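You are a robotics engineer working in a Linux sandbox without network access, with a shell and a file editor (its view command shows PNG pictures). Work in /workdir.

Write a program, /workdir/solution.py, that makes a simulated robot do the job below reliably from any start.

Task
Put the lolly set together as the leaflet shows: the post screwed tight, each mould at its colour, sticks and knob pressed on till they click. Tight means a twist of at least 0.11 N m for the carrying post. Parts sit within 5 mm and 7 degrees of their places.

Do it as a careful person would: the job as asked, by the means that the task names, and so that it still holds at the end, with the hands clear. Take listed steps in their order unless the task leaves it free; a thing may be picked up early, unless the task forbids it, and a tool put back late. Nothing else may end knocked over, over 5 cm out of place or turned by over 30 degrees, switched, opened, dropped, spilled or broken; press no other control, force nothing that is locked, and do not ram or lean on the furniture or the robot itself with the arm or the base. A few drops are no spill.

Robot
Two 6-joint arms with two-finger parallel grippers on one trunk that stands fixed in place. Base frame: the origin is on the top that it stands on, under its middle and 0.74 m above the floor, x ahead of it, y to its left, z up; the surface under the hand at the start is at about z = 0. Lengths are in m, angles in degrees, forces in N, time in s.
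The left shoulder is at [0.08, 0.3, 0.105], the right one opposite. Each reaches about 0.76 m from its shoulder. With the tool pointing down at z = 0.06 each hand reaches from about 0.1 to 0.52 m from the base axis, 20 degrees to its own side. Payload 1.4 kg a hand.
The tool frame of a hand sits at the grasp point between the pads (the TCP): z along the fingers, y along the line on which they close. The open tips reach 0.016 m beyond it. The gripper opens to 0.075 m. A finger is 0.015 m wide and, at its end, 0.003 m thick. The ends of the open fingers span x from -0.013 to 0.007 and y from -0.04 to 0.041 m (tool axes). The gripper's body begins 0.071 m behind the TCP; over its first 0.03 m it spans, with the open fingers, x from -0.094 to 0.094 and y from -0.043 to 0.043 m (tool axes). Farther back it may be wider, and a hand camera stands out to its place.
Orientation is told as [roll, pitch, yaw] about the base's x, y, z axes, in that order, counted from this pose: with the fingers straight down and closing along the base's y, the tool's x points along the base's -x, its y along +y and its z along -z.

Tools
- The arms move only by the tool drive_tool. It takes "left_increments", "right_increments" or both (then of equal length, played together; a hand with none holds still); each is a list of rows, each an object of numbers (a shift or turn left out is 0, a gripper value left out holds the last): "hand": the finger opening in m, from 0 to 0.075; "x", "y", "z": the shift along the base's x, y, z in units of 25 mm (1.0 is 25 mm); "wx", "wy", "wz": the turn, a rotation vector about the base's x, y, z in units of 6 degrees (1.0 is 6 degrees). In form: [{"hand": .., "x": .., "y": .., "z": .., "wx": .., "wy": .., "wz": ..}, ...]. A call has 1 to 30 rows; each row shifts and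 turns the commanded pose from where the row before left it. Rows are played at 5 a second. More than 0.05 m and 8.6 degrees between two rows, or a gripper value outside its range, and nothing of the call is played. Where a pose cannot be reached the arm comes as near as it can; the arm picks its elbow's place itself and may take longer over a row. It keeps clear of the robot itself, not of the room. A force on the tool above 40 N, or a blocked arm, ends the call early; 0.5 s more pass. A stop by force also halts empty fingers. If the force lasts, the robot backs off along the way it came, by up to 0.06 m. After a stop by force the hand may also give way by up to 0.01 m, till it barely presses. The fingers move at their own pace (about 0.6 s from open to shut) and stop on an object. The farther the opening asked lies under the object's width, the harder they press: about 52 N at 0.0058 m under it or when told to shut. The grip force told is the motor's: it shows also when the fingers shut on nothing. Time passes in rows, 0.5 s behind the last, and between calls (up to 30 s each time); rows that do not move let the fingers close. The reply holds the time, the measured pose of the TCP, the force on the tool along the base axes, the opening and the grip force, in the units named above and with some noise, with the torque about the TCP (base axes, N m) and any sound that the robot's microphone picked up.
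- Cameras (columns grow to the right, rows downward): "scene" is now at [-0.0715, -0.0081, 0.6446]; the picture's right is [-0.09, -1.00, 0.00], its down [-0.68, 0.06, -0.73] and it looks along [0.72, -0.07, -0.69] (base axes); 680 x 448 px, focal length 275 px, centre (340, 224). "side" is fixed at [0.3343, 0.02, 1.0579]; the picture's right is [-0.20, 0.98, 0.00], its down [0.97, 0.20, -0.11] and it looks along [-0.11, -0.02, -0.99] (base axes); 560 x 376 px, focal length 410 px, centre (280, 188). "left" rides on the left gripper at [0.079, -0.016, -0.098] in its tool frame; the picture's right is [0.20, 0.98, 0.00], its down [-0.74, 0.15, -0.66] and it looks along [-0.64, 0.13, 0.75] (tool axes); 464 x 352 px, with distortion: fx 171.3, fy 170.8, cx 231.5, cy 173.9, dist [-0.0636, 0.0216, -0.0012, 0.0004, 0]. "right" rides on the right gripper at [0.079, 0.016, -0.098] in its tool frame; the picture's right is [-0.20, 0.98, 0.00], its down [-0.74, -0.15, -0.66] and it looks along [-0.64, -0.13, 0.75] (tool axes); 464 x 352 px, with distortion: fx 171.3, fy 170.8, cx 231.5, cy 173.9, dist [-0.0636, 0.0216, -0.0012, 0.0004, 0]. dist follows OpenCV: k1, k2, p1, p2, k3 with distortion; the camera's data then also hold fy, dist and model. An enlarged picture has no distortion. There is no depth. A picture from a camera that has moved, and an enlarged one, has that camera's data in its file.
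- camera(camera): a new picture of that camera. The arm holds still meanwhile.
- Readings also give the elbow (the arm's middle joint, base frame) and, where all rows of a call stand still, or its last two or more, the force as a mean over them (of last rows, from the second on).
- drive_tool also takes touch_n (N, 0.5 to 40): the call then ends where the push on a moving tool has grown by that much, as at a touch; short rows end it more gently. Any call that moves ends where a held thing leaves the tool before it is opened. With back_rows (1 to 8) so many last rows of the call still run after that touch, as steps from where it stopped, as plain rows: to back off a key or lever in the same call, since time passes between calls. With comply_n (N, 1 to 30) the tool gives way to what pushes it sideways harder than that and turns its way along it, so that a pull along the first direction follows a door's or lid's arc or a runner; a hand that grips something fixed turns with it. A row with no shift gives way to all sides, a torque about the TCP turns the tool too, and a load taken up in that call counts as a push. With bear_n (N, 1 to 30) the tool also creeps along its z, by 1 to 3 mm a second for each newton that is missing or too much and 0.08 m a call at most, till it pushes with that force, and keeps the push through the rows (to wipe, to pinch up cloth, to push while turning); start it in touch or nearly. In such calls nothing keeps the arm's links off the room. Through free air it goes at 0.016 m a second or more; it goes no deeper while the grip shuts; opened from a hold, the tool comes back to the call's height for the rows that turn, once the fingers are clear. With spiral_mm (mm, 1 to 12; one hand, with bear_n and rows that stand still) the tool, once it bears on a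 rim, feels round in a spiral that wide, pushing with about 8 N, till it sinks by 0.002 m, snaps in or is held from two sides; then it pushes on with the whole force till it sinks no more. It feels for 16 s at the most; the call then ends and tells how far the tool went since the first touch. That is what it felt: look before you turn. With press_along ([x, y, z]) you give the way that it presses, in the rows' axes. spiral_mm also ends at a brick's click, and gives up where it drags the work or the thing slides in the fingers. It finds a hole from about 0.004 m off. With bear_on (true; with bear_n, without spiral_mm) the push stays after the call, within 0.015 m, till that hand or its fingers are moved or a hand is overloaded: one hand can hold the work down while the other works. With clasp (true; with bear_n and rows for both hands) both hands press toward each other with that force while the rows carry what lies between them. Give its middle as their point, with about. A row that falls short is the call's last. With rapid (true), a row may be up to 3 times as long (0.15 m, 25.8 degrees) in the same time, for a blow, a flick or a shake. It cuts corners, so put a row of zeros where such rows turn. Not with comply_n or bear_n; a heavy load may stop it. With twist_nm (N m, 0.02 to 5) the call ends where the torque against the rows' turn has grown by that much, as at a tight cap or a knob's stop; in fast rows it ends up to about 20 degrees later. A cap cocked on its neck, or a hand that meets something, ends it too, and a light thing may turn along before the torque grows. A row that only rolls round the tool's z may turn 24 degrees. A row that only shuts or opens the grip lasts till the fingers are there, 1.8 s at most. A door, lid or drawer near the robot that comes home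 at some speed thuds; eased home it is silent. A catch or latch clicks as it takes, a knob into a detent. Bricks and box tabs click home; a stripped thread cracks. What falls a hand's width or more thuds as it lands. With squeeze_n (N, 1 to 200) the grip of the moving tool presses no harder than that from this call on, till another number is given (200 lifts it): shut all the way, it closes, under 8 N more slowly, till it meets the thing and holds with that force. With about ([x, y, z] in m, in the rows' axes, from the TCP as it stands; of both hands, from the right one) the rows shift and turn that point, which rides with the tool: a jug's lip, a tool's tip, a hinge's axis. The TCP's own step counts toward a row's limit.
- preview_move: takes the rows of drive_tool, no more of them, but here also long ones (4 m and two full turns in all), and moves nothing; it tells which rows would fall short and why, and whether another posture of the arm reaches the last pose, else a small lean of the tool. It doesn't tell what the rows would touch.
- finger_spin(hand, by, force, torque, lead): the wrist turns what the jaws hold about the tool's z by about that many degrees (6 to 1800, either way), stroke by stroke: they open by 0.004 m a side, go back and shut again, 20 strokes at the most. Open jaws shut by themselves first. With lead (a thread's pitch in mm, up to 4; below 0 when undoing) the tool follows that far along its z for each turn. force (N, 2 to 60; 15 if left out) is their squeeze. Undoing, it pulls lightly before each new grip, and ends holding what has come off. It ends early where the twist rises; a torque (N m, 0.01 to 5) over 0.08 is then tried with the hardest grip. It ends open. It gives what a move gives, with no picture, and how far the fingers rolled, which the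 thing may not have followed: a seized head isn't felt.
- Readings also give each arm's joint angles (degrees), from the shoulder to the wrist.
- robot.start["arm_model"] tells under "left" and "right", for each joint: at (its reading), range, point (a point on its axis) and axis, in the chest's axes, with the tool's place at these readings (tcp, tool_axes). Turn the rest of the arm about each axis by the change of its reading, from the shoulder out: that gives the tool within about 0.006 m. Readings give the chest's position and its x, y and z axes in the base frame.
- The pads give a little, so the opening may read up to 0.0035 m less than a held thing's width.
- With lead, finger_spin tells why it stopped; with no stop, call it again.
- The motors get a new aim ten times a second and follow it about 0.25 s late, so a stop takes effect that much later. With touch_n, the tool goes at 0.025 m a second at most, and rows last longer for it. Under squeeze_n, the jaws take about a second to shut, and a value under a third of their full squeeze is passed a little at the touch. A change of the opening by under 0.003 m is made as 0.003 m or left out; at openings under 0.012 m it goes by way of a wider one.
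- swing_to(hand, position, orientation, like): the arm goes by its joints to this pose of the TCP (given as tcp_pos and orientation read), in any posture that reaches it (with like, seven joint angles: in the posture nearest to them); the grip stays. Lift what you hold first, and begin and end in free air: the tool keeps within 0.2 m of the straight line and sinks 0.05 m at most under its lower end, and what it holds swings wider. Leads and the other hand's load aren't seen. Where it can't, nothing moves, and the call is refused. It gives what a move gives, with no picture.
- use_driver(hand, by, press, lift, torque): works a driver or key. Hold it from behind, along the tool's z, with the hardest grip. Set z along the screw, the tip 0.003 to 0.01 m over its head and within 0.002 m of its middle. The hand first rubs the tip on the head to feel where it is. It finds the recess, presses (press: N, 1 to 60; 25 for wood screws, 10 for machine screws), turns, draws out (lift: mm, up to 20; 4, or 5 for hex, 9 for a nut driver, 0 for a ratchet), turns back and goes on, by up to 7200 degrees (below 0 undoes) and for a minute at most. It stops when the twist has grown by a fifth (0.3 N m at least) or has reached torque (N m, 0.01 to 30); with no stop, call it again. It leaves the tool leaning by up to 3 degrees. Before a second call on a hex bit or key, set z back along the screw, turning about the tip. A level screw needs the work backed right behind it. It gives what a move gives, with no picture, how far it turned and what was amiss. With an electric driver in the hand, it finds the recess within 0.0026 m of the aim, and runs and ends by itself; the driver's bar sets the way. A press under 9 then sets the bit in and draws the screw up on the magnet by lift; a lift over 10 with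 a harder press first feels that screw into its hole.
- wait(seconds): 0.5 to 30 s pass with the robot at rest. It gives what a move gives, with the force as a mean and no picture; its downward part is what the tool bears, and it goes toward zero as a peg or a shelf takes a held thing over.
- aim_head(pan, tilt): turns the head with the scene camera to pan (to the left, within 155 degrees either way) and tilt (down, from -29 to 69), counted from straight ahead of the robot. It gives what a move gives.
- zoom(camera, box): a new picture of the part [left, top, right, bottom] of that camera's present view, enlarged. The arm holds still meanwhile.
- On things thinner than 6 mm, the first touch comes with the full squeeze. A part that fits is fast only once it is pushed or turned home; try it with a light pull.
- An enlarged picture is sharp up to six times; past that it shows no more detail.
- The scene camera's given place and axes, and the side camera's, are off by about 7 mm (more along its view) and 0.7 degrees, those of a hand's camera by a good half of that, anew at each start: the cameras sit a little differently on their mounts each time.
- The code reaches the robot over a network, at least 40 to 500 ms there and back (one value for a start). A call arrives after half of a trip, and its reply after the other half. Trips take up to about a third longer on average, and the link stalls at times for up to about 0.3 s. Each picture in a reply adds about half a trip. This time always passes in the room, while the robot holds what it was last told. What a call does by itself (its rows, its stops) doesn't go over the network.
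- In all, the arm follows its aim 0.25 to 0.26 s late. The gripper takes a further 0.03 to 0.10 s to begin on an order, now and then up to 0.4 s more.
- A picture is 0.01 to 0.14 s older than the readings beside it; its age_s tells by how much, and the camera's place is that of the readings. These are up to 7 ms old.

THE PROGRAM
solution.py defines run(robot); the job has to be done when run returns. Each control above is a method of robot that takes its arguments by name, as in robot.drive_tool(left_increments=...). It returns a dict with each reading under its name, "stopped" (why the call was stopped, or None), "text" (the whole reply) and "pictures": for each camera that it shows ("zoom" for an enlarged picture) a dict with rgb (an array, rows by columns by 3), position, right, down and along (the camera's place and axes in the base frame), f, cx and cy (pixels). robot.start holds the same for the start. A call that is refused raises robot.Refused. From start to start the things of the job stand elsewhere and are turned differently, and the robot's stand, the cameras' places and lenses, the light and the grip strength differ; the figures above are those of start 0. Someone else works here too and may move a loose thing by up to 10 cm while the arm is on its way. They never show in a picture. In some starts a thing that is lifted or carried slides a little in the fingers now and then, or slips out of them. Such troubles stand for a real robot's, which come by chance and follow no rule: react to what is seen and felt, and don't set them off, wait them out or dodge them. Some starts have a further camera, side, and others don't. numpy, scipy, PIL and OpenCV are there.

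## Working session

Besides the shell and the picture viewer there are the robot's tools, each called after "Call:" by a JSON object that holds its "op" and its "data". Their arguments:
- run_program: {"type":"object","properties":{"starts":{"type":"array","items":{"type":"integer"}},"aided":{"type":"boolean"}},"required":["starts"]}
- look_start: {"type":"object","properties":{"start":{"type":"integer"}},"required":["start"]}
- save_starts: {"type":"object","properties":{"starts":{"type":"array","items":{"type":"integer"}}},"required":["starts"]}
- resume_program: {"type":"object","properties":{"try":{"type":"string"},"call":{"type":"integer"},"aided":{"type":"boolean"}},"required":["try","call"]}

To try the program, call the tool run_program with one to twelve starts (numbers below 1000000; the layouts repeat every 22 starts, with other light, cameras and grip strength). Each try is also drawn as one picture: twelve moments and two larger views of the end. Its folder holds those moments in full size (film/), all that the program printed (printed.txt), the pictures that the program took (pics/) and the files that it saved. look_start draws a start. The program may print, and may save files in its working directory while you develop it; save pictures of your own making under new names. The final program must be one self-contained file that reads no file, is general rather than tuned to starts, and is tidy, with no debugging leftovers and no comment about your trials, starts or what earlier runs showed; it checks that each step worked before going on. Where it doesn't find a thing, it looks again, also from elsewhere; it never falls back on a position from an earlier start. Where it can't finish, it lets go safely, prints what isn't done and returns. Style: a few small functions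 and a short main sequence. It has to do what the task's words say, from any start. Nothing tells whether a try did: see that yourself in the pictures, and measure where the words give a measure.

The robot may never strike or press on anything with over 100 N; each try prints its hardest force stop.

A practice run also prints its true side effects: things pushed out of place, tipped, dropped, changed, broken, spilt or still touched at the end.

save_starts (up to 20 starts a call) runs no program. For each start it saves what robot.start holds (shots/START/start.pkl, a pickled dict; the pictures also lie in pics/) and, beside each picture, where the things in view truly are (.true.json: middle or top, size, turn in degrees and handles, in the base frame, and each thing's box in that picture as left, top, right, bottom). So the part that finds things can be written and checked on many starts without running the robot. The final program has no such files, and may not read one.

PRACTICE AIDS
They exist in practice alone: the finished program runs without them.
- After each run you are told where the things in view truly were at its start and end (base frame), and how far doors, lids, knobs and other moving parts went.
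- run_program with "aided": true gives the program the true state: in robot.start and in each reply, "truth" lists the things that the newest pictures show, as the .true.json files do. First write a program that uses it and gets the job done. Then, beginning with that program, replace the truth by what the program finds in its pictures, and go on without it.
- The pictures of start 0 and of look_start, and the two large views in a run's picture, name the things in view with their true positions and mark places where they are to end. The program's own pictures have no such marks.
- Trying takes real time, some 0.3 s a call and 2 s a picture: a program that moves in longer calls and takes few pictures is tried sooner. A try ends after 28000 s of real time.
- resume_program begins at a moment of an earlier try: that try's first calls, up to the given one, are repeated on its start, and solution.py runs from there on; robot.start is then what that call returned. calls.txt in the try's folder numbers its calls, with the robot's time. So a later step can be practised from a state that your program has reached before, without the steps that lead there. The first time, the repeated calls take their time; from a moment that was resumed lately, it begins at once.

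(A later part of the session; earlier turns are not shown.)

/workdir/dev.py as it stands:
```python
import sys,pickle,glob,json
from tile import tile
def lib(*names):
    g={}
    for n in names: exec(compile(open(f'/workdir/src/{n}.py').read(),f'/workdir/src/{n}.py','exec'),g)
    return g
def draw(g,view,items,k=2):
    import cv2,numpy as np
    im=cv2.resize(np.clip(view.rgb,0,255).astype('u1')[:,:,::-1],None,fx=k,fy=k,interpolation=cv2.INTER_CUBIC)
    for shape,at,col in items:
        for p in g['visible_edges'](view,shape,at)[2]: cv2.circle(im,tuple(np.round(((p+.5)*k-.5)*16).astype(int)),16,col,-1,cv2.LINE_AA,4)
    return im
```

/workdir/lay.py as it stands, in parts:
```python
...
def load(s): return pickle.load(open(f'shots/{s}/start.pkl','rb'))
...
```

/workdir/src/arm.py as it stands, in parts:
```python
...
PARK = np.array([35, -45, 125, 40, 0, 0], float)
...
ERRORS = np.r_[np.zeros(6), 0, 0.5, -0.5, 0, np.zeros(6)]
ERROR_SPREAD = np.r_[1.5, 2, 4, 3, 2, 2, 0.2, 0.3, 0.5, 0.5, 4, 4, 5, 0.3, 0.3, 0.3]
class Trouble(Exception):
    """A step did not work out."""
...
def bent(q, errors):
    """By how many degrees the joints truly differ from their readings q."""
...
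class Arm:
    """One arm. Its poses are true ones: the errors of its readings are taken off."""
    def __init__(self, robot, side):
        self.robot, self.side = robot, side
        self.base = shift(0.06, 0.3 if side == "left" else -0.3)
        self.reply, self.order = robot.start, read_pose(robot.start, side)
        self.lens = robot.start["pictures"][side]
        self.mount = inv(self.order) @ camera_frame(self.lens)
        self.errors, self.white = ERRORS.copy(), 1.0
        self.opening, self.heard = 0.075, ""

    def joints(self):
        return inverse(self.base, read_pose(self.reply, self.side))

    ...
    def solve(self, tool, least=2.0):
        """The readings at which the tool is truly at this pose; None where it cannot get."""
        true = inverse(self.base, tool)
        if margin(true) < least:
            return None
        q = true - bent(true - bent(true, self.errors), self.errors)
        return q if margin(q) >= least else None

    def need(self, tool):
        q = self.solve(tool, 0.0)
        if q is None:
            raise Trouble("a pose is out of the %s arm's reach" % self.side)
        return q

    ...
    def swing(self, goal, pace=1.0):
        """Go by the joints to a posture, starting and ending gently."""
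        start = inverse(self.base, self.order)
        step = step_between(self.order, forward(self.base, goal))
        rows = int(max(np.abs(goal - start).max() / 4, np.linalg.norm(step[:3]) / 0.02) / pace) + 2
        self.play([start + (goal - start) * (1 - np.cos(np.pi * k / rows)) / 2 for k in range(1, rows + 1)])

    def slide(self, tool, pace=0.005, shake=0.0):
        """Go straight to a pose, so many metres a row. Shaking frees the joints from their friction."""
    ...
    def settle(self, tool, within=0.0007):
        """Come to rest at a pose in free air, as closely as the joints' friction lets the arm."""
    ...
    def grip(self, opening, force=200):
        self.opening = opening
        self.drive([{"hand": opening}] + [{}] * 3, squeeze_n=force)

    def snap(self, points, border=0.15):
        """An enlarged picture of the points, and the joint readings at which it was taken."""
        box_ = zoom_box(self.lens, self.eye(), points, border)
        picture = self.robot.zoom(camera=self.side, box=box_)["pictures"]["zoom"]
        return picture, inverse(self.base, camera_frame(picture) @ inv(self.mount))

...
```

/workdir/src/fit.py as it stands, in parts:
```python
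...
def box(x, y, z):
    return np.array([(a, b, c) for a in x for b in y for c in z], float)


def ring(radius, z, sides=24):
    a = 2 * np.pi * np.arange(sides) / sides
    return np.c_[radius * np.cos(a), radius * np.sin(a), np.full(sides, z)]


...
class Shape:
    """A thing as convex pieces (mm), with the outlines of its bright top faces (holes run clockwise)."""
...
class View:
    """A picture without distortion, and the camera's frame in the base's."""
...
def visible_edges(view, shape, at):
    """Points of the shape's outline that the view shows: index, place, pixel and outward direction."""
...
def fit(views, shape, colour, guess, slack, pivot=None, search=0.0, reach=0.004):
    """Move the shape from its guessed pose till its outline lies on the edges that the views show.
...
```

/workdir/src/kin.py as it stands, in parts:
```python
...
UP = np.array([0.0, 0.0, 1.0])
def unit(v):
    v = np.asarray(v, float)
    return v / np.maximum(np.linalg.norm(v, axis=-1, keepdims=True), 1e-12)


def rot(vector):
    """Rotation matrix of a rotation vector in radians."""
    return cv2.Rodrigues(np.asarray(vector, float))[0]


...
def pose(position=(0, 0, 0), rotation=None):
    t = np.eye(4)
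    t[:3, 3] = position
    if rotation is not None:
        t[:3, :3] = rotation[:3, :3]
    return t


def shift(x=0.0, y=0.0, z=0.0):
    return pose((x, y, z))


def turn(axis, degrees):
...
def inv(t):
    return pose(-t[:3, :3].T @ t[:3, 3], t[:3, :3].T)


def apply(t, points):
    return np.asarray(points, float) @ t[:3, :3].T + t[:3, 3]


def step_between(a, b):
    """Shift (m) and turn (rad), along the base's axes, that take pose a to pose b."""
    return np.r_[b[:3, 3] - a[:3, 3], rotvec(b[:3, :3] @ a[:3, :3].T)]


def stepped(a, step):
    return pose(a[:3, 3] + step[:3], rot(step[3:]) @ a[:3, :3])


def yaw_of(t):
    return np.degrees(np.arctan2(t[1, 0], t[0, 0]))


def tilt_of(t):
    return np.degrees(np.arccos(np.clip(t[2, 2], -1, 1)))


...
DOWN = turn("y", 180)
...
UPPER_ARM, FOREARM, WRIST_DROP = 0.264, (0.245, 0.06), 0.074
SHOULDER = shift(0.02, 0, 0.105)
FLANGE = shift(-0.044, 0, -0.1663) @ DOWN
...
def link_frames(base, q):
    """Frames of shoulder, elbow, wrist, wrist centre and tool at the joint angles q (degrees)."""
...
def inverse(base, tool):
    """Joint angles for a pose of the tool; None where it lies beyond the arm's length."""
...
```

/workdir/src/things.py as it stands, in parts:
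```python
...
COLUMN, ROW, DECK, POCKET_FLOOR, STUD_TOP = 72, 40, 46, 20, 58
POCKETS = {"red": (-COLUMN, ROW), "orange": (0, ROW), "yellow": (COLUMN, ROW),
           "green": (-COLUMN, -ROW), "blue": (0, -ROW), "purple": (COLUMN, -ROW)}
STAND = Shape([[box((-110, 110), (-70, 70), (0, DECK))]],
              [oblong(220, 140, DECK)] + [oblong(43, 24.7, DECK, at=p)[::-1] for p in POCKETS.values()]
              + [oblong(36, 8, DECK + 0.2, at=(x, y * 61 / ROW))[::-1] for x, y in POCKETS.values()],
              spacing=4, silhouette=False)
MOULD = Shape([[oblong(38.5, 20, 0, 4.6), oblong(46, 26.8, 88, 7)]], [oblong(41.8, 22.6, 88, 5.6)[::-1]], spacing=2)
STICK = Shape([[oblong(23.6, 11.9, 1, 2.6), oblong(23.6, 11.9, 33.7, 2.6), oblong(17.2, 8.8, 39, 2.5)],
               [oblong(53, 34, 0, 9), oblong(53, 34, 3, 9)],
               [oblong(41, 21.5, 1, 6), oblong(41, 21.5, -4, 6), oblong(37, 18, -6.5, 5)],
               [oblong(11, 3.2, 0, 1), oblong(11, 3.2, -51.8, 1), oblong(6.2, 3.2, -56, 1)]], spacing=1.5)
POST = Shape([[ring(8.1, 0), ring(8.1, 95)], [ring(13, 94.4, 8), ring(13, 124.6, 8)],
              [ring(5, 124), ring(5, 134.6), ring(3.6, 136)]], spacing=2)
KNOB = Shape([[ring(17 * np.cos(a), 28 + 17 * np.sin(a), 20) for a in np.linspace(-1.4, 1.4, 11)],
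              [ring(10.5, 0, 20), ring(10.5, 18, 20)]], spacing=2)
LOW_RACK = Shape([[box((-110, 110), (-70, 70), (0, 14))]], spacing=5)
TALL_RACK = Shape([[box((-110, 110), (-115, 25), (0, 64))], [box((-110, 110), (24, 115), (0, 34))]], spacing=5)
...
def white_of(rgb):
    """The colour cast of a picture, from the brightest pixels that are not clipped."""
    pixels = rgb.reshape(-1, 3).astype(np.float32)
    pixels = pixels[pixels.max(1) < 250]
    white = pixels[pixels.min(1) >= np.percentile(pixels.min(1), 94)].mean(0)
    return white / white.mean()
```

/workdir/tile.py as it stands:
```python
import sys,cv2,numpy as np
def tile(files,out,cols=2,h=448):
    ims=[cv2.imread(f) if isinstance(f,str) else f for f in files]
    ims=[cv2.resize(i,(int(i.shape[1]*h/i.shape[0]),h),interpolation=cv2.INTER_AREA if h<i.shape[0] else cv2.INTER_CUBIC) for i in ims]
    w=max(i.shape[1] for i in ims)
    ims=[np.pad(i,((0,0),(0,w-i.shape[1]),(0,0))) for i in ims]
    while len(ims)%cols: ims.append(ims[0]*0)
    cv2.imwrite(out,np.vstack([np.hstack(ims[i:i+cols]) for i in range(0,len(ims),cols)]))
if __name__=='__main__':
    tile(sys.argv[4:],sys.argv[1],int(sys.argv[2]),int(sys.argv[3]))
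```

```bash
cd /workdir; cat > src/room.py <<'E'

# ---------------------------------------------------------------- keeping clear of things

FINGER = Shape([[box((-4, 7), (0, 3), (7,)), box((-22, 7), (0, 9), (-12,))],
                [box((-22, 7), (0, 9), (-12,)), box((-50, 7), (0, 20), (-40,)), box((-55, 7), (0, 28), (-71,))],
                [box((-50,), (0, 12), (-40, -71)), box((-102,), (0, 12), (-60, -71))]], spacing=5)
PALM = Shape([[box((-102, 7), (-43, 43), (-71, -100))], [ring(32, -100, 12) - (44, 0, 0), ring(32, -170, 12) - (44, 0, 0)]],
             spacing=9)
CAMERA = Shape([[box((68, 106), (-2, 34), (-94, -134))], [box((-15,), (-6, 6), (-120, -136)), box((80,), (8, 22), (-114, -130))]],
               spacing=7)
FOOT = Shape([[ring(58, 0, 16), ring(58, 148, 16)], [box((-36, 36), (-100, 100), (0, 5))]], spacing=7)
POLE = Shape([[ring(58, 0, 16), ring(58, 30, 16), ring(45, 500, 16)]], spacing=12)
LEAFLET = Shape([[box((505, 515), (-400, 400), (0, 330))]], spacing=12)
MIRROR = np.diag([1.0, -1.0, 1.0, 1.0])


def hand_parts(side, opening):
    """The gripper as shapes with their places in the tool's frame."""
    jaw = shift(y=opening / 2)
    return [(FINGER, jaw), (FINGER, MIRROR @ jaw), (PALM, np.eye(4)), (CAMERA, MIRROR if side == "left" else np.eye(4))]


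def hand_points(side, opening):
    return np.vstack([apply(at, shape.skin) for shape, at in hand_parts(side, opening)])


def bones(arm, q):
    """Points along the middle of upper arm, forearm and wrist."""
    shoulder, elbow, wrist, centre, _ = (f[:3, 3] for f in link_frames(arm.base, q + bent(q, arm.errors)))
    k = np.linspace(0, 1, 12)[:, None]
    return np.vstack([shoulder + (elbow - shoulder) * k, elbow + (wrist - elbow) * k, centre])


class Room:
    """All that one arm has to keep clear of, as a cloud of points."""

    def __init__(self, arm, things, without=()):
        self.arm, other = arm, arm.other
        loose = [apply(at, SHAPES[name].skin) for name, at in things.items() if name not in without]
        ball = unit(box((-1, 0, 1), (-1, 0, 1), (-1, 0, 1))) * 0.05
        self.tree = cKDTree(np.vstack(loose + [POLE.skin, LEAFLET.skin, apply(other.base, FOOT.skin),
                                               apply(other.tool(), hand_points(other.side, other.opening)),
                                               (bones(other, other.joints())[:, None] + ball).reshape(-1, 3)]))
        self.foot = cKDTree(apply(arm.base, FOOT.skin))

    def gap(self, points, most=0.02):
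        """How near the points come to anything, up to the most that matters."""
        return min([most, points[:, 2].min()] + [t.query(points, distance_upper_bound=most)[0].min() for t in (self.tree, self.foot)])

    def clearance(self, q, carried, most=0.02):
        """The same for the arm in a posture, with points that ride on its tool."""
        points, links = apply(self.arm.tool(q), carried), bones(self.arm, q)
        gap = self.gap(points, most)
        if gap > 0:
            outer = links[6:]
            gap = min(gap, outer[:, 2].min() - 0.04, self.tree.query(outer, distance_upper_bound=0.045 + most)[0].min() - 0.045,
                      np.sqrt(((points[::5, None] - links[:19]) ** 2).sum(2).min()) - 0.035)
        return gap

    def passable(self, a, b, carried, ends, wanted):
        """Whether the way by the joints from a to b keeps the wanted gap, or nearly that of the end it is close to."""
        count = int(np.abs(b - a).max() / 1.5) + 2
        for k in np.random.default_rng(0).permutation(count):
            q = a + (b - a) * k / (count - 1)
            least = min([wanted] + [gap - 0.001 + 0.0008 * np.abs(q - end).max() for end, gap in ends])
            if self.clearance(q, carried, wanted) < least:
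                return False
        return True

    def route(self, goal, carried, wanted=0.02):
        """Postures that lead from the present one to the goal."""
        arm, random = self.arm, np.random.default_rng(0)
        start = arm.joints()
        ends = [(q, self.clearance(q, carried, wanted)) for q in (start, goal)]
        trees = [[[start]], [[goal]]]
        if self.passable(start, goal, carried, ends, wanted):
            return [goal]
        for attempt in range(400):
            anchors = [tree[random.integers(len(tree))][-1] for tree in trees]
            share, wide = random.choice([0, 0.5, 1]), min(1.0, 0.3 + attempt / 40)
            tool = arm.tool(anchors[0] + (anchors[1] - anchors[0]) * share)
            step = random.normal(0, wide * np.array([0.06, 0.06, 0.04, 0.3, 0.3, 0.3])) + (0, 0, 0.09 * wide, 0, 0, 0)
            via = arm.solve(stepped(tool, step))
            if via is None or self.clearance(via, carried, wanted) < wanted:
                continue
            ways = [next((way + [via] for way in tree[:6] if self.passable(way[-1], via, carried, ends, wanted)), None) for tree in trees]
            if ways[0] and ways[1]:
                return ways[0][1:] + ways[1][-2::-1]
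            for tree, way in zip(trees, ways):
                tree += [way] if way else []
        raise Trouble("there is no free way for the %s arm" % arm.side)
E
cat >> src/things.py <<'E'


SHAPES = {"stand": STAND, "post": POST, "knob": KNOB, "low rack": LOW_RACK, "tall rack": TALL_RACK}
COLOURS = {"stand": "white", "post": "teal", "knob": "white", "low rack": "grey", "tall rack": "grey"}
for _colour in POCKETS:
    SHAPES[_colour + " mould"], SHAPES[_colour + " stick"] = MOULD, STICK
    COLOURS[_colour + " mould"] = COLOURS[_colour + " stick"] = _colour
E
cat > src/calibrate.py <<'E'

# ---------------------------------------------------------------- measuring the arms' errors on the stand


def corners(shape, at):
    return apply(at, np.vstack(shape.pieces))


def aimed(eye, target, roll=0.0, raised=0.0):
    """A camera frame at the eye that shows the target so many degrees above its middle."""
    ahead = unit(target - eye)
    right = unit(np.cross(ahead, UP))
    return pose(eye, np.c_[right, np.cross(ahead, right), ahead]) @ turn("z", roll) @ turn("x", -raised)


def viewpoints(arm, room, stand, count):
    """Postures, as unlike as may be, from which the hand's camera sees the stand."""
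    random, centre, found = np.random.default_rng(1), apply(stand, STAND.centre), []
    home = np.degrees(np.arctan2(*(arm.base[:3, 3] - centre)[1::-1]))
    hand = hand_points(arm.side, 0.075)
    for _ in range(6000):
        around, above, far, roll, aside = random.uniform((-80, 25, 0.22, -65, -25), (80, 70, 0.38, 65, 25))
        eye = centre + apply(turn("z", home + around) @ turn("y", -above), (far, 0, 0))
        q = arm.solve(aimed(eye, centre, roll, 22) @ turn("y", aside) @ inv(arm.mount), 8)
        if q is not None and arm.tool(q)[2, 3] > 0.19 and room.clearance(q, hand, 0.06) >= 0.06:
            found.append(q)
            if len(found) == 6 * count:
                break
    chosen = [min(found, key=lambda q: np.abs(q[4:]).sum())]
    while len(chosen) < count:
        chosen.append(max(found, key=lambda q: np.linalg.norm((chosen - q) * (1.5, 1.5, 1.5, 1, 1, 0.6), axis=1).min()))
    tour = [chosen.pop(0)]
    while chosen:
        tour.append(chosen.pop(int(np.argmin(np.abs(chosen - tour[-1]).max(1)))))
    return tour


def sight_stand(view, stand, wide):
    """The stand's fit in a view whose camera may be well off."""
    best = None
    for nod, roll in [(0, 0)] + [(n, r) for n in (-5, 0, 5, 10, -10) for r in (0, -5, 5)] * wide:
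        askew = view.frame @ shift(y=0.1, z=-0.1) @ turn("x", nod) @ turn("z", roll) @ shift(y=-0.1, z=0.1) @ inv(view.frame)
        found = fit([view], STAND, "white", askew @ stand, (40, 40, 40, 6, 6, 6), search=0.04 if wide else 0.015, reach=0.012)
        if best is None or found.count > best.count:
            best = found
        if best.share > 0.85:
            break
    return best


def adjust(arms, sights, stand):
    """Set the arms' errors so that all sights agree on one level stand; return its pose."""
    def placed(x):
        return stand @ shift(*x[-3:-1] / 1000) @ turn("z", x[-1])

    def misses(x):
        errors, top = np.split(x[:-3], len(arms)), placed(x) @ shift(z=DECK / 1000)
        rows = [(e - ERRORS) / ERROR_SPREAD for e in errors] + [x[-3:] / (8, 8, 1)]
        for arm, q, seen in sights:
            miss = step_between(top, arm.eye(q, errors[arms.index(arm)]) @ seen @ shift(z=DECK / 1000))
            miss = np.r_[miss[:3] * 1000, np.degrees(miss[3:]) * 5]
            rows.append(miss / (1 + miss @ miss / 40) ** 0.25)
        return np.concatenate(rows)

    x = least_squares(misses, np.concatenate([arm.errors for arm in arms] + [np.zeros(3)])).x
    for arm, errors in zip(arms, np.split(x[:-3], len(arms))):
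        arm.errors = errors
    return placed(x)


def calibrate(arms, things):
    sights, stand = [], things["stand"]
    for arm in arms:
        room, hand, own = Room(arm, things), hand_points(arm.side, 0.075), 0
        for posture in viewpoints(arm, room, stand, 12):
            for q in room.route(posture, hand, 0.05):
                arm.swing(q)
            arm.settle(arm.tool(posture), 0.01)
            picture, q = arm.snap(corners(STAND, stand), 0.1 if own > 1 else 0.6)
            if own == 0:
                arm.white = white_of(picture["rgb"])
            view = View(picture, arm.eye(q), arm.white)
            found = sight_stand(view, stand, own < 2)
            if found.share > 0.6 and found.count > 150:
                own += 1
                sights.append((arm, q, inv(view.frame) @ found.at))
                stand = adjust(arms, sights, things["stand"])
        for q in room.route(arm.park, hand, 0.05):
            arm.swing(q)
        if own < 5:
            raise Trouble("the %s hand's camera did not find the stand" % arm.side)
    return stand
E
python - <<'E'
s=open('/workdir/src/arm.py').read()
s=s.replace('''        self.opening, self.heard = 0.075, ""
''','''        self.opening, self.heard, self.other = 0.075, "", None
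        self.park = PARK * (1 if side == "left" else -1, 1, 1, 1, 1, 1)
''')
open('/workdir/src/arm.py','w').write(s)
E
cat > src/devkit.py <<'E'

# ---- dev only
import pickle,time,builtins,os
np.set_printoptions(precision=2,suppress=True,linewidth=220)
_LOG=open('log.txt','w');_T={'t':0,'n':0,'pics':0}
def log(*a): _LOG.write('%6.1f #%d '%(_T['t'],_T['n'])+' '.join(str(x) for x in a)+'\n');_LOG.flush()
def P(t): return '(%.1f %.1f %.1f y%.1f t%.1f)'%(*t[:3,3]*1000,yaw_of(t),tilt_of(t))
def D(a,b): d=step_between(a,b);return '[%.1f %.1f %.1f | %.1f %.1f %.1f]'%(*d[:3]*1000,*np.degrees(d[3:]))
TRUTH={}
def true_name(n): return {'lolly stand':'stand','carrying post':'post','ball knob':'knob','tall drainer':'tall rack','low drainer':'low rack'}.get(n,n.replace(' lolly',''))
def true_pose(t):
    n=true_name(t['name']);c=pose(t['centre'])@turn('z',t['yaw'])
    if 'stick' in n: return c@turn('x',t['tilt'] if t['tilt']>45 else 0)@shift(z=.0085)
    if n=='knob': return c@shift(z=-.0225)
    return c@shift(z=-t['size'][2]/2)
def note_truth(r):
    for t in r.get('truth') or []:
        if true_name(t['name']) in SHAPES: TRUTH[true_name(t['name'])]=true_pose(t);TRUTH['raw '+true_name(t['name'])]=t
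class Spy:
    def __init__(s,robot): s.robot,s.start,s.Refused=robot,robot.start,robot.Refused;note_truth(robot.start)
    def __getattr__(s,k):
        def call(**kw):
            r=getattr(s.robot,k)(**kw);_T['n']+=1;_T['t']=r.get('time',_T['t']);note_truth(r)
            extra={a:b for a,b in r.items() if not a.startswith(('left_','right_','chest','head')) and a not in('text','time','pictures','truth','stopped')}
            if k!='preview_move' and (r.get('stopped') or extra): log('  REPLY',k,r.get('stopped'),extra)
            return r
        return call
def overlay(view,items,k=1):
    im=np.ascontiguousarray(np.clip(view.rgb,0,255).astype('u1')[:,:,::-1])
    if k>1: im=cv2.resize(im,None,fx=k,fy=k,interpolation=cv2.INTER_CUBIC)
    for shape,at,col in items:
        for p in visible_edges(view,shape,at)[2]: cv2.circle(im,tuple(np.round(((p+.5)*k-.5)*16).astype(int)),10,col,-1,cv2.LINE_AA,4)
    return im
def save(tag,im):
    _T['pics']+=1;cv2.imwrite('d%03d_%s.jpg'%(_T['pics'],tag.replace(' ','_')),im,[1,88]);return _T['pics']
def tool_at(p,yaw=0,tilt=0): return pose(p)@turn('z',yaw)@turn('y',-tilt)@DOWN
E
cat > src/exp6.py <<'E'
_ss=sight_stand
def sight_stand(view,stand,wide):
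    f=_ss(view,stand,wide);log('sight share %.2f n %d'%(f.share,f.count),D(stand,f.at),save('cal',overlay(view,[(STAND,f.at,(0,0,255))])));return f
def begin(robot):
    robot=Spy(robot);L,R=Arm(robot,'left'),Arm(robot,'right');L.other,R.other=R,L
    for a in (L,R):
        sg=1 if a is L else -1
        a.slide(a.tool()@np.eye(4) if 0 else tool_at((.38,sg*.29,.2),0,25),.012);a.swing(a.need(tool_at((.3,sg*.29,.28),0,35)));a.swing(a.park)
    robot.aim_head(pan=0,tilt=55);robot.camera(camera='scene')
    things={k:v for k,v in TRUTH.items() if k in SHAPES}
    return robot,L,R,things
def go(a,things,T,without=(),load=None):
    pts=hand_points(a.side,a.opening)
    if load is not None: pts=np.vstack([pts,load])
    t=time.time();w=Room(a,things,without).route(a.need(T),pts);log('route',len(w),'%.1fs'%(time.time()-t))
    for q in w: a.swing(q)
def run(robot):
    robot,L,R,things=begin(robot)
    S=calibrate([L,R],things);log('stand vs truth',D(TRUTH['stand'],S));log(L.errors);log(R.errors)
    pickle.dump((L.errors,R.errors,L.white,R.white),open('cal.pkl','wb'))
    R.grip(0.02)
    log(robot.preview_move(right_increments=[{'z':0.01}])['text'])
    for tilt in (0,45,-25):
        T=tool_at((.19,-.08,.03),60,tilt)
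        go(R,things,shift(z=.03)@T);R.slide(T,shake=1);R.settle(T);log('tilt',tilt,'at',D(T,R.tool()))
        for z in range(27,-14,-4):
            R.slide(shift(z=(z-30)/1000)@T,shake=1);r=R.reply
            log(' z',z,D(shift(z=-.03)@T,R.tool()),r['right_wrist_force'],inverse(R.base,R.order)-R.joints())
        R.slide(shift(z=.04)@T)
E
cat > build.sh <<'E'
#!/bin/bash
# usage: build.sh exp6  -> library + dev kit + experiment
cd /workdir; cat src/kin.py src/fit.py src/things.py src/arm.py src/room.py src/calibrate.py $(for f in "$@"; do echo src/$f.py; done) > solution.py; python -m py_compile solution.py
E
chmod +x build.sh; ./build.sh devkit exp6
```

```text
(no output)
```

Call:
{"op": "run_program", "data": {"starts": [9], "aided": true}}

```text
start 9: the program crashed; ended at 223 s after 91 calls; force stops 1, the hardest at 46 N; side effects: ls stand is still touched; picture: runs/011_start9/film.png
truly, at the start (base frame, m): lolly stand middle [0.33, -0.001, 0.023], turned 1.0 degrees; red lolly mould middle [0.389, 0.229, 0.049], turned -92.0 degrees; orange lolly mould middle [0.307, 0.157, 0.049], turned -92.0 degrees; yellow lolly mould middle [0.391, 0.303, 0.049], turned -92.0 degrees; green lolly mould middle [0.309, 0.231, 0.049], turned -92.0 degrees; blue lolly mould middle [0.387, 0.155, 0.049], turned -92.0 degrees; purple lolly mould middle [0.311, 0.305, 0.049], turned -92.0 degrees; carrying post middle [0.442, -0.307, 0.072], turned -94.0 degrees; ball knob middle [0.448, -0.217, 0.056], turned -94.0 degrees; red lolly stick middle [0.277, -0.324, 0.056], turned -94.0 degrees; orange lolly stick middle [0.357, -0.33, 0.056], turned -94.0 degrees; yellow lolly stick middle [0.288, -0.177, 0.056], turned -94.0 degrees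; green lolly stick middle [0.362, -0.256, 0.056], turned -94.0 degrees; blue lolly stick middle [0.282, -0.25, 0.056], turned -94.0 degrees; purple lolly stick middle [0.368, -0.182, 0.056], turned -94.0 degrees; tall drainer middle [0.367, -0.257, 0.032], turned -94.0 degrees
truly, at the end (base frame, m): lolly stand middle [0.33, -0.001, 0.023], turned 1.0 degrees; red lolly mould middle [0.389, 0.229, 0.049], turned -92.0 degrees; orange lolly mould middle [0.307, 0.157, 0.049], turned -92.0 degrees; yellow lolly mould middle [0.391, 0.303, 0.049], turned -92.0 degrees; green lolly mould middle [0.309, 0.231, 0.049], turned -92.0 degrees; blue lolly mould middle [0.387, 0.155, 0.049], turned -92.0 degrees; purple lolly mould middle [0.311, 0.305, 0.049], turned -92.0 degrees; carrying post middle [0.442, -0.307, 0.072], turned -94.0 degrees; ball knob middle [0.448, -0.217, 0.056], turned -94.0 degrees; red lolly stick middle [0.277, -0.324, 0.056], turned -94.0 degrees; orange lolly stick middle [0.357, -0.33, 0.056], turned -94.0 degrees; yellow lolly stick middle [0.288, -0.177, 0.056], turned -94.0 degrees; green lolly stick middle [0.362, -0.256, 0.056], turned -94.0 degrees; blue lolly stick middle [0.282, -0.25, 0.056], turned -94.0 degrees; purple lolly stick middle [0.368, -0.182, 0.056], turned -94.0 degrees; tall drainer middle [0.367, -0.257, 0.032], turned -94.0 degrees
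Traceback (most recent call last):
  File "solution.py", line 769, in run
    go(R,things,shift(z=.03)@T);R.slide(T,shake=1);R.settle(T);log('tilt',tilt,'at',D(T,R.tool()))
                                                   ~~~~~~~~^^^
  File "solution.py", line 507, in settle
    self.play([goal + SHAKE * size * (-1) ** k for k, size in enumerate(np.r_[np.linspace(1, 0.2, 10), 0])])
    ~~~~~~~~~^^^^^^^^^^^^^^^^^^^^^^^^^^^^^^^^^^^^^^^^^^^^^^^^^^^^^^^^^^^^^^^^^^^^^^^^^^^^^^^^^^^^^^^^^^^^^^^
  File "solution.py", line 485, in play
    self.drive(rows[first:first + 30], **options)
    ~~~~~~~~~~^^^^^^^^^^^^^^^^^^^^^^^^^^^^^^^^^^^
  File "solution.py", line 473, in drive
    raise Trouble("the %s arm was held up: %s" % (self.side, self.reply["stopped"] or "out of reach"))
<run_path>.Trouble: the right arm was held up: stopped in row 2 (right hand): the force on the tool passed its limit at 46 N (the readings are from after the stop); the commanded pose is now the measured one
```

```bash
cd /workdir; cat runs/011_start9/log.txt; ls runs/011_start9 runs/011_start9/film; cd runs/011_start9; python /workdir/tile.py /tmp/a.png 6 180 d0*.jpg
```

```text
   2.3 #1   REPLY drive_tool None {"left joints allow a turn about the tool's z of": [120.0, -120.0]}
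   4.5 #2   REPLY drive_tool None {"left joints allow a turn about the tool's z of": [130.0, -120.0]}
   7.7 #3   REPLY drive_tool None {"left joints allow a turn about the tool's z of": [120.0, -120.0]}
   9.9 #4   REPLY drive_tool None {"right joints allow a turn about the tool's z of": [120.0, -120.0]}
  12.1 #5   REPLY drive_tool None {"right joints allow a turn about the tool's z of": [120.0, -130.0]}
  15.3 #6   REPLY drive_tool None {"right joints allow a turn about the tool's z of": [120.0, -120.0]}
  16.7 #8   REPLY camera None {'taken': ''}
  24.7 #9   REPLY drive_tool None {"left joints allow a turn about the tool's z of": [180.0, -60.0]}
  27.7 #10   REPLY drive_tool None {"left joints allow a turn about the tool's z of": [180.0, -60.0]}
  27.7 #11   REPLY zoom None {'1.06 times; it has an f, cx and cy of its own': ''}
  27.7 #11 sight share 0.92 n 473 [-8.7 -9.5 -21.3 | -1.5 2.6 2.2] 1
  30.7 #12   REPLY drive_tool None {"left joints allow a turn about the tool's z of": [210.0, -40.0]}
  33.8 #13   REPLY drive_tool None {"left joints allow a turn about the tool's z of": [210.0, -40.0]}
  33.8 #14   REPLY zoom None {'1.49 times; it has an f, cx and cy of its own': ''}
  33.8 #14 sight share 0.99 n 511 [0.6 4.7 -3.4 | 0.4 0.1 0.1] 2
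  36.5 #15   REPLY drive_tool None {"left joints allow a turn about the tool's z of": [230.0, -20.0]}
  39.5 #16   REPLY drive_tool None {"left joints allow a turn about the tool's z of": [230.0, -20.0]}
  39.5 #17   REPLY zoom None {'3.13 times; it has an f, cx and cy of its own': ''}
  39.5 #17 sight share 1.00 n 516 [2.1 0.5 0.2 | 0.1 0.0 0.0] 3
  42.7 #18   REPLY drive_tool None {"left joints allow a turn about the tool's z of": [200.0, -40.0]}
  45.7 #19   REPLY drive_tool None {"left joints allow a turn about the tool's z of": [200.0, -40.0]}
  45.7 #20   REPLY zoom None {'2.16 times; it has an f, cx and cy of its own': ''}
  45.7 #20 sight share 1.00 n 516 [2.5 -0.2 -0.5 | 0.1 -0.1 -0.1] 4
  48.5 #21   REPLY drive_tool None {"left joints allow a turn about the tool's z of": [200.0, -40.0]}
  51.5 #22   REPLY drive_tool None {"left joints allow a turn about the tool's z of": [200.0, -40.0]}
  51.5 #23   REPLY zoom None {'1.56 times; it has an f, cx and cy of its own': ''}
  51.5 #23 sight share 1.00 n 486 [0.9 -2.6 1.2 | -0.3 -0.0 -0.0] 5
  54.6 #24   REPLY drive_tool None {"left joints allow a turn about the tool's z of": [210.0, -40.0]}
  57.6 #25   REPLY drive_tool None {"left joints allow a turn about the tool's z of": [210.0, -40.0]}
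  57.6 #26   REPLY zoom None {'2.00 times; it has an f, cx and cy of its own': ''}
  57.6 #26 sight share 1.00 n 515 [-0.5 -0.3 -0.2 | -0.1 0.0 -0.0] 6
  61.0 #27   REPLY drive_tool None {"left joints allow a turn about the tool's z of": [250.0, -10.0]}
  64.0 #28   REPLY drive_tool None {"left joints allow a turn about the tool's z of": [250.0, -10.0]}
  64.0 #29   REPLY zoom None {'3.07 times; it has an f, cx and cy of its own': ''}
  64.0 #29 sight share 1.00 n 516 [-2.7 0.2 0.1 | -0.2 0.0 -0.0] 7
  67.0 #30   REPLY drive_tool None {"left joints allow a turn about the tool's z of": [250.0, -10.0]}
  70.1 #31   REPLY drive_tool None {"left joints allow a turn about the tool's z of": [250.0, -10.0]}
  70.1 #32   REPLY zoom None {'3.00 times; it has an f, cx and cy of its own': ''}
  70.1 #32 sight share 1.00 n 515 [-1.1 1.1 -3.1 | 0.1 0.4 0.1] 8
  73.0 #33   REPLY drive_tool None {"left joints allow a turn about the tool's z of": [250.0, 0.0]}
  76.0 #34   REPLY drive_tool None {"left joints allow a turn about the tool's z of": [250.0, 0.0]}
  76.0 #35   REPLY zoom None {'2.83 times; it has an f, cx and cy of its own': ''}
  76.0 #35 sight share 1.00 n 515 [-1.4 0.8 -0.4 | -0.2 0.1 0.2] 9
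  80.3 #36   REPLY drive_tool None {"left joints allow a turn about the tool's z of": [240.0, 0.0]}
  83.3 #37   REPLY drive_tool None {"left joints allow a turn about the tool's z of": [240.0, 0.0]}
  83.3 #38   REPLY zoom None {'2.13 times; it has an f, cx and cy of its own': ''}
  83.3 #38 sight share 1.00 n 516 [1.9 -1.4 1.7 | -0.3 -0.1 0.2] 10
  87.8 #39   REPLY drive_tool None {"left joints allow a turn about the tool's z of": [230.0, -10.0]}
  90.8 #40   REPLY drive_tool None {"left joints allow a turn about the tool's z of": [230.0, -10.0]}
  90.8 #41   REPLY zoom None {'2.68 times; it has an f, cx and cy of its own': ''}
  90.8 #41 sight share 1.00 n 516 [1.0 0.1 -0.1 | -0.0 0.3 -0.2] 11
  95.2 #42   REPLY drive_tool None {"left joints allow a turn about the tool's z of": [250.0, 0.0]}
  98.2 #43   REPLY drive_tool None {"left joints allow a turn about the tool's z of": [250.0, 0.0]}
  98.2 #44   REPLY zoom None {'3.14 times; it has an f, cx and cy of its own': ''}
  98.2 #44 sight share 1.00 n 516 [-0.7 -0.0 1.4 | -0.2 -0.0 0.0] 12
 106.2 #45   REPLY drive_tool None {"left joints allow a turn about the tool's z of": [120.0, -120.0]}
 113.0 #46   REPLY drive_tool None {"right joints allow a turn about the tool's z of": [60.0, -180.0]}
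 116.1 #47   REPLY drive_tool None {"right joints allow a turn about the tool's z of": [60.0, -180.0]}
 116.1 #48   REPLY zoom None {'1.16 times; it has an f, cx and cy of its own': ''}
 116.1 #48 sight share 0.97 n 501 [11.9 9.1 -8.5 | 2.9 -1.0 -2.3] 13
 119.3 #49   REPLY drive_tool None {"right joints allow a turn about the tool's z of": [40.0, -210.0]}
 122.3 #50   REPLY drive_tool None {"right joints allow a turn about the tool's z of": [40.0, -220.0]}
 122.3 #51   REPLY zoom None {'1.50 times; it has an f, cx and cy of its own': ''}
 122.3 #51 sight share 1.00 n 516 [-2.1 -3.6 -1.2 | -0.1 0.2 0.0] 14
 125.7 #52   REPLY drive_tool None {"right joints allow a turn about the tool's z of": [40.0, -220.0]}
 128.7 #53   REPLY drive_tool None {"right joints allow a turn about the tool's z of": [40.0, -220.0]}
 128.7 #54   REPLY zoom None {'3.13 times; it has an f, cx and cy of its own': ''}
 128.7 #54 sight share 1.00 n 515 [-2.3 -1.3 2.1 | -0.0 -0.1 0.5] 15
 132.2 #55   REPLY drive_tool None {"right joints allow a turn about the tool's z of": [40.0, -210.0]}
 135.2 #56   REPLY drive_tool None {"right joints allow a turn about the tool's z of": [40.0, -210.0]}
 135.2 #57   REPLY zoom None {'1.96 times; it has an f, cx and cy of its own': ''}
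 135.2 #57 sight share 1.00 n 514 [1.4 1.7 1.2 | 0.2 -0.2 0.3] 16
 138.5 #58   REPLY drive_tool None {"right joints allow a turn about the tool's z of": [40.0, -200.0]}
 141.5 #59   REPLY drive_tool None {"right joints allow a turn about the tool's z of": [40.0, -200.0]}
 141.5 #60   REPLY zoom None {'2.50 times; it has an f, cx and cy of its own': ''}
 141.5 #60 sight share 1.00 n 516 [1.2 -0.5 -0.9 | -0.1 -0.0 0.1] 17
 145.0 #61   REPLY drive_tool None {"right joints allow a turn about the tool's z of": [40.0, -200.0]}
 148.0 #62   REPLY drive_tool None {"right joints allow a turn about the tool's z of": [40.0, -200.0]}
 148.0 #63   REPLY zoom None {'1.84 times; it has an f, cx and cy of its own': ''}
 148.0 #63 sight share 1.00 n 511 [-0.3 1.4 -0.8 | 0.2 -0.0 0.1] 18
 151.7 #64   REPLY drive_tool None {"right joints allow a turn about the tool's z of": [20.0, -220.0]}
 154.8 #65   REPLY drive_tool None {"right joints allow a turn about the tool's z of": [20.0, -220.0]}
 154.8 #66   REPLY zoom None {'1.71 times; it has an f, cx and cy of its own': ''}
 154.8 #66 sight share 1.00 n 497 [2.0 -0.5 -0.4 | 0.3 0.1 -0.1] 19
 158.2 #67   REPLY drive_tool None {"right joints allow a turn about the tool's z of": [10.0, -230.0]}
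 161.2 #68   REPLY drive_tool None {"right joints allow a turn about the tool's z of": [10.0, -230.0]}
 161.2 #69   REPLY zoom None {'2.88 times; it has an f, cx and cy of its own': ''}
 161.2 #69 sight share 0.99 n 512 [-0.6 -1.3 0.3 | -0.1 -0.1 0.0] 20
 164.9 #70   REPLY drive_tool None {"right joints allow a turn about the tool's z of": [10.0, -240.0]}
 168.0 #71   REPLY drive_tool None {"right joints allow a turn about the tool's z of": [10.0, -240.0]}
 168.0 #72   REPLY zoom None {'2.55 times; it has an f, cx and cy of its own': ''}
 168.0 #72 sight share 1.00 n 515 [-0.9 -1.7 0.6 | -0.1 0.1 0.1] 21
 171.6 #73   REPLY drive_tool None {"right joints allow a turn about the tool's z of": [20.0, -230.0]}
 174.6 #74   REPLY drive_tool None {"right joints allow a turn about the tool's z of": [20.0, -230.0]}
 174.6 #75   REPLY zoom None {'2.33 times; it has an f, cx and cy of its own': ''}
 174.6 #75 sight share 1.00 n 516 [-2.4 -0.0 -2.1 | -0.1 0.3 0.2] 22
 179.6 #76   REPLY drive_tool None {"right joints allow a turn about the tool's z of": [0.0, -240.0]}
 182.6 #77   REPLY drive_tool None {"right joints allow a turn about the tool's z of": [0.0, -240.0]}
 182.6 #78   REPLY zoom None {'2.78 times; it has an f, cx and cy of its own': ''}
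 182.6 #78 sight share 1.00 n 516 [-1.1 -1.0 -0.2 | 0.2 0.2 -0.1] 23
 187.2 #79   REPLY drive_tool None {"right joints allow a turn about the tool's z of": [0.0, -240.0]}
 190.2 #80   REPLY drive_tool None {"right joints allow a turn about the tool's z of": [0.0, -240.0]}
 190.2 #81   REPLY zoom None {'2.31 times; it has an f, cx and cy of its own': ''}
 190.2 #81 sight share 1.00 n 516 [0.8 -0.1 -1.5 | -0.1 0.2 -0.0] 24
 198.7 #82   REPLY drive_tool None {"right joints allow a turn about the tool's z of": [120.0, -120.0]}
 198.7 #82 stand vs truth [-14.5 -5.2 0.0 | 0.0 0.0 -0.9]
 198.7 #82 [-1.47 -0.88 -4.2   4.07 -0.8   2.6   0.1   0.49 -0.46  0.07 -1.47  0.02 -7.98 -0.29  0.2   0.28]
 198.7 #82 [-0.67 -0.32 -4.38  6.81  2.56 -2.14  0.05  0.55 -0.32  0.3   1.17 -4.35 -5.52 -0.08 -0.02 -0.1 ]
 200.6 #83   REPLY drive_tool None {"right joints allow a turn about the tool's z of": [120.0, -120.0]}
 200.6 #84 every row is in reach
 200.6 #84 route 2 0.2s
 207.6 #85   REPLY drive_tool None {"right joints allow a turn about the tool's z of": [120.0, -130.0]}
 209.2 #86   REPLY drive_tool None {"right joints allow a turn about the tool's z of": [120.0, -120.0]}
 212.6 #87   REPLY drive_tool None {"right joints allow a turn about the tool's z of": [120.0, -120.0]}
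 215.6 #88   REPLY drive_tool None {"right joints allow a turn about the tool's z of": [120.0, -120.0]}
 218.7 #89   REPLY drive_tool None {"right joints allow a turn about the tool's z of": [120.0, -120.0]}
 221.7 #90   REPLY drive_tool None {"right joints allow a turn about the tool's z of": [120.0, -120.0]}
 222.8 #91   REPLY drive_tool stopped in row 2 (right hand): the force on the tool passed its limit at 46 N (the readings are from after the stop); the commanded pose is now the measured one {"right joints allow a turn about the tool's z of": [120.0, -120.0], 'stops so far': '1, the hardest at 46 N', 'stopped in row 2 (right hand)': 'the force on the tool passed its limit at 46 N (the readings are from after the stop); the commanded pose is now the measured one'}
runs/011_start9:
cal.pkl
calls.txt
d001_cal.jpg
d002_cal.jpg
d003_cal.jpg
d004_cal.jpg
d005_cal.jpg
d006_cal.jpg
d007_cal.jpg
d008_cal.jpg
d009_cal.jpg
d010_cal.jpg
d011_cal.jpg
d012_cal.jpg
d013_cal.jpg
d014_cal.jpg
d015_cal.jpg
d016_cal.jpg
d017_cal.jpg
d018_cal.jpg
d019_cal.jpg
d020_cal.jpg
d021_cal.jpg
d022_cal.jpg
d023_cal.jpg
d024_cal.jpg
film
film.png
log.txt
pics
printed.txt
solution.py

runs/011_start9/film:
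00_0s.png
01_17s.png
02_31s.png
03_49s.png
04_67s.png
05_80s.png
06_106s.png
07_119s.png
08_145s.png
09_175s.png
10_199s.png
11_223s.png
```

View /tmp/a.png

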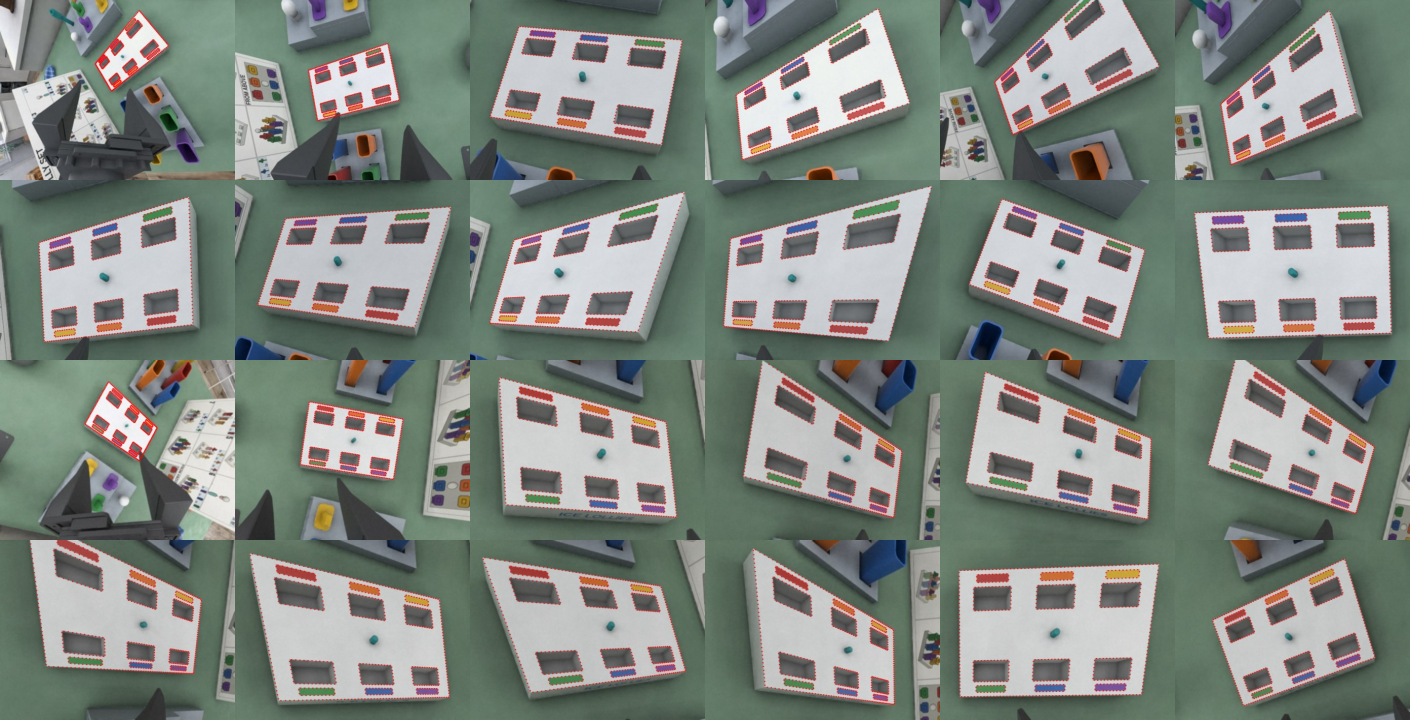

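```bash
cd /workdir; cat > calib2.py <<'E'
import sys;sys.path[:0]=['/workdir']
from dev import *
g=lib('kin','expbase');globals().update(g)
def grav(base,q):
    sh,el,wr,ce,to=link_frames(base,q)
    ms=[(1.24,apply(sh,(0,0,.13)),1),(.85,apply(el,(.12,0,.05)),2),(.46,apply(wr,(0,0,-.04)),3),(.35,apply(ce,(0,0,-.02)),4),(.6,apply(to,(-.04,0,-.09)),5),(.1,apply(to,(.07,0,-.11)),5)]
    ax=[(base[:3,3],UP),(sh[:3,3],sh[:3,1]),(el[:3,3],el[:3,1]),(wr[:3,3],wr[:3,1]),(ce[:3,3],-ce[:3,0]),(ce[:3,3],-ce[:3,2])]
    return np.array([sum(m*np.cross(p-o,(0,0,-9.81))@a for m,p,k in ms if k>=j) for j,(o,a) in enumerate(ax)])
def fwd(base,q,l):
    return base@shift(z=l[5]/1000)@turn('z',q[0])@SHOULDER@shift(l[0]/1000)@turn('y',q[1])@shift(z=UPPER_ARM+l[1]/1000)@turn('y',q[2]-90)@shift(FOREARM[0]+l[2]/1000,0,FOREARM[1])@turn('y',q[3]-90)@shift(z=-WRIST_DROP+l[3]/1000)@turn('x',-q[4])@shift(l[4]/1000)@turn('z',-q[5])@FLANGE
for s in '19':
  D=pickle.load(open(f'/tmp/cal{s}.pkl','rb'))
  for side in('left','right'):
    d=[o for o in D if o['side']==side and o['share']>.9][:23];base=shift(.06,.3 if side=='left' else -.3)
    if len(d)<20: continue
    mount=inv(d[0]['tool'])@d[0]['read'];ms=np.mean([step_between(mount,inv(o['tool'])@o['read']) for o in d],0);mount=stepped(mount,ms)
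    Q=[inverse(base,o['read']@inv(mount)) for o in d];G=[grav(base,q) for q in Q]
    dq=[np.sign(b-a) for a,b in zip([Q[0]]+Q,Q)]
    for use in ('','g','gs','gd','gl','ga','gsd','gsdl','gb','gsdf'):
        def res(x):
            r=[];u=lambda c:float(c in use)
            for o,q,gq,sg in zip(d,Q,G,dq):
                qq=q+x[:6]+u('g')*x[15:21]*gq+u('s')*x[21:27]*np.tanh(gq/.05)+u('d')*x[27:33]*sg+u('a')*x[39:45]*(q-Q[0])/50
                cam=fwd(base@pose((0,0,0),rot(u('b')*np.radians([x[45],x[46],0]))),qq,u('l')*x[33:39])@mount@pose(x[6:9]/1000,rot(np.radians(x[9:12])))
                S=o['S']@shift(x[12]/1000,x[13]/1000)@turn('z',x[14]);seen=inv(o['seen'])
                seen=pose(seen[:3,3]*(1,1,1+u('f')*x[47]/100),seen)
                e=step_between(S@shift(z=.046),cam@seen@shift(z=.046))
                r.append(np.r_[e[:3]*1000,np.degrees(e[3:])*4])
            return np.r_[np.ravel(r),x[:6]/3,x[6:9]/4,x[9:12]/.4,x[12:15]/.3,x[15:21]/2,x[21:33]/1,x[33:39]/3,x[39:48]/1]
        o=least_squares(res,np.zeros(48));r=o.fun[:len(d)*6].reshape(-1,6);x=o.x
        print(s,side,len(d),use.ljust(4),'%.0f'%(r**2).sum(),r.std(0)/[1,1,1,4,4,4],*[f'{c}{x[a:b]}' for c,a,b in(('g',16,21),('s',21,27),('d',27,33),('l',33,39),('a',39,45),('b',45,47),('f',47,48)) if c in use and (c!='g' or len(use)<4) and (c==use[-1] or c=='g')])
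E
python calib2.py
```

```text
1 left 23      190 [1.3  1.17 1.76 0.24 0.14 0.18]
1 left 23 g    82 [0.82 0.86 0.83 0.15 0.16 0.16] g[ 0.07  0.49 -0.67  0.16  0.03]
1 left 23 gs   77 [0.79 0.88 0.7  0.15 0.16 0.16] g[ 0.06  0.38 -0.54 -0.65  0.07] s[ 0.    0.16 -0.3  -0.05  0.13  0.01]
1 left 23 gd   73 [0.79 0.8  0.8  0.15 0.16 0.11] g[ 0.07  0.47 -0.67  0.2  -0.34] d[-0.07 -0.05 -0.03 -0.03 -0.02 -0.05]
1 left 23 gl   69 [0.71 0.79 0.77 0.14 0.13 0.16] g[ 0.06  0.52 -0.47  0.35  0.14] l[-0.32 -1.87 -2.27 -0.38  1.83  3.53]
1 left 23 ga   68 [0.69 0.74 0.75 0.14 0.14 0.17] g[-0.05  0.47 -0.92 -0.03  0.44] a[ 0.1   0.36 -0.46 -0.71 -0.09 -0.  ]
1 left 23 gsd  68 [0.75 0.84 0.66 0.15 0.16 0.11] g[ 0.06  0.36 -0.54 -0.6   0.03] d[-0.07 -0.04 -0.03 -0.03 -0.02 -0.06]
1 left 23 gsdl 53 [0.61 0.75 0.6  0.14 0.12 0.1 ] l[-0.54 -1.74 -1.85  0.17  1.43  4.95]
1 left 23 gb   56 [0.8  0.77 0.65 0.09 0.14 0.13] g[ 0.06  0.54 -0.75  0.51  0.68] b[ 0.08 -0.64]
1 left 23 gsdf 65 [0.74 0.81 0.65 0.15 0.15 0.11] f[0.45]
1 right 23      162 [0.92 1.61 1.31 0.23 0.13 0.18]
1 right 23 g    79 [0.74 1.1  0.71 0.15 0.09 0.19] g[ 0.05  0.46 -0.73  0.08 -0.04]
1 right 23 gs   79 [0.74 1.11 0.7  0.15 0.09 0.19] g[ 0.05  0.47 -0.73 -0.26 -0.03] s[ 0.   -0.   -0.38  0.1   0.06 -0.01]
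1 right 23 gd   66 [0.82 0.86 0.69 0.14 0.09 0.17] g[ 0.05  0.32 -0.75 -0.01 -0.04] d[-0.05 -0.05 -0.05 -0.07 -0.06 -0.04]
1 right 23 gl   69 [0.76 0.96 0.64 0.14 0.08 0.18] g[ 0.05  0.42 -0.54  0.45 -0.1 ] l[ 0.56 -0.63 -2.46  0.82  0.81  4.63]
1 right 23 ga   67 [0.76 0.95 0.68 0.15 0.08 0.16] g[-0.04  0.3  -0.96 -0.18 -0.32] a[-0.37  0.23 -0.33 -0.8  -0.35 -0.02]
1 right 23 gsd  66 [0.82 0.85 0.69 0.14 0.09 0.17] g[ 0.05  0.34 -0.76 -0.3  -0.03] d[-0.04 -0.05 -0.05 -0.08 -0.05 -0.04]
1 right 23 gsdl 59 [0.81 0.79 0.63 0.13 0.08 0.17] l[ 0.3  -0.08 -1.92  0.76  0.36  4.19]
1 right 23 gb   58 [0.75 0.92 0.56 0.13 0.09 0.16] g[ 0.03  0.58 -0.71  0.32  0.19] b[-0.31 -0.67]
1 right 23 gsdf 65 [0.82 0.85 0.68 0.14 0.09 0.17] f[0.2]
9 left 23      213 [1.41 1.69 1.52 0.17 0.18 0.16]
9 left 23 g    152 [1.07 1.58 0.96 0.19 0.18 0.18] g[-0.08  0.67 -0.55 -0.5   1.33]
9 left 23 gs   147 [1.09 1.51 0.93 0.19 0.18 0.19] g[-0.08  0.63 -0.51  0.67  0.07] s[-0.    0.07 -0.63  0.39 -0.19  0.19]
9 left 23 gd   102 [0.79 1.07 0.93 0.17 0.17 0.18] g[-0.08  0.67 -0.5  -0.81 -0.34] d[-0.23 -0.05 -0.03  0.02 -0.14 -0.14]
9 left 23 gl   111 [0.96 1.49 0.8  0.12 0.09 0.15] g[ 0.03  0.42 -0.16  0.27  1.05] l[ 4.1  -0.05  0.61  3.44  2.92  4.58]
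9 left 23 ga   111 [0.8  1.1  0.96 0.19 0.18 0.19] g[-0.12  0.45 -0.92 -0.25 -1.5 ] a[-0.66 -0.22 -0.44 -0.88 -0.4  -0.28]
9 left 23 gsd  102 [0.79 1.07 0.94 0.17 0.17 0.18] g[-0.08  0.67 -0.5  -0.7  -0.09] d[-0.23 -0.05 -0.03  0.02 -0.14 -0.14]
9 left 23 gsdl 54 [0.58 0.92 0.7  0.09 0.07 0.14] l[4.98 0.15 0.47 3.08 1.98 6.11]
9 left 23 gb   129 [1.15 1.41 0.74 0.2  0.17 0.17] g[-0.08  0.63 -0.7  -0.96  1.56] b[ 0.56 -0.08]
9 left 23 gsdf 88 [0.77 0.91 0.92 0.17 0.16 0.16] f[1.22]
```

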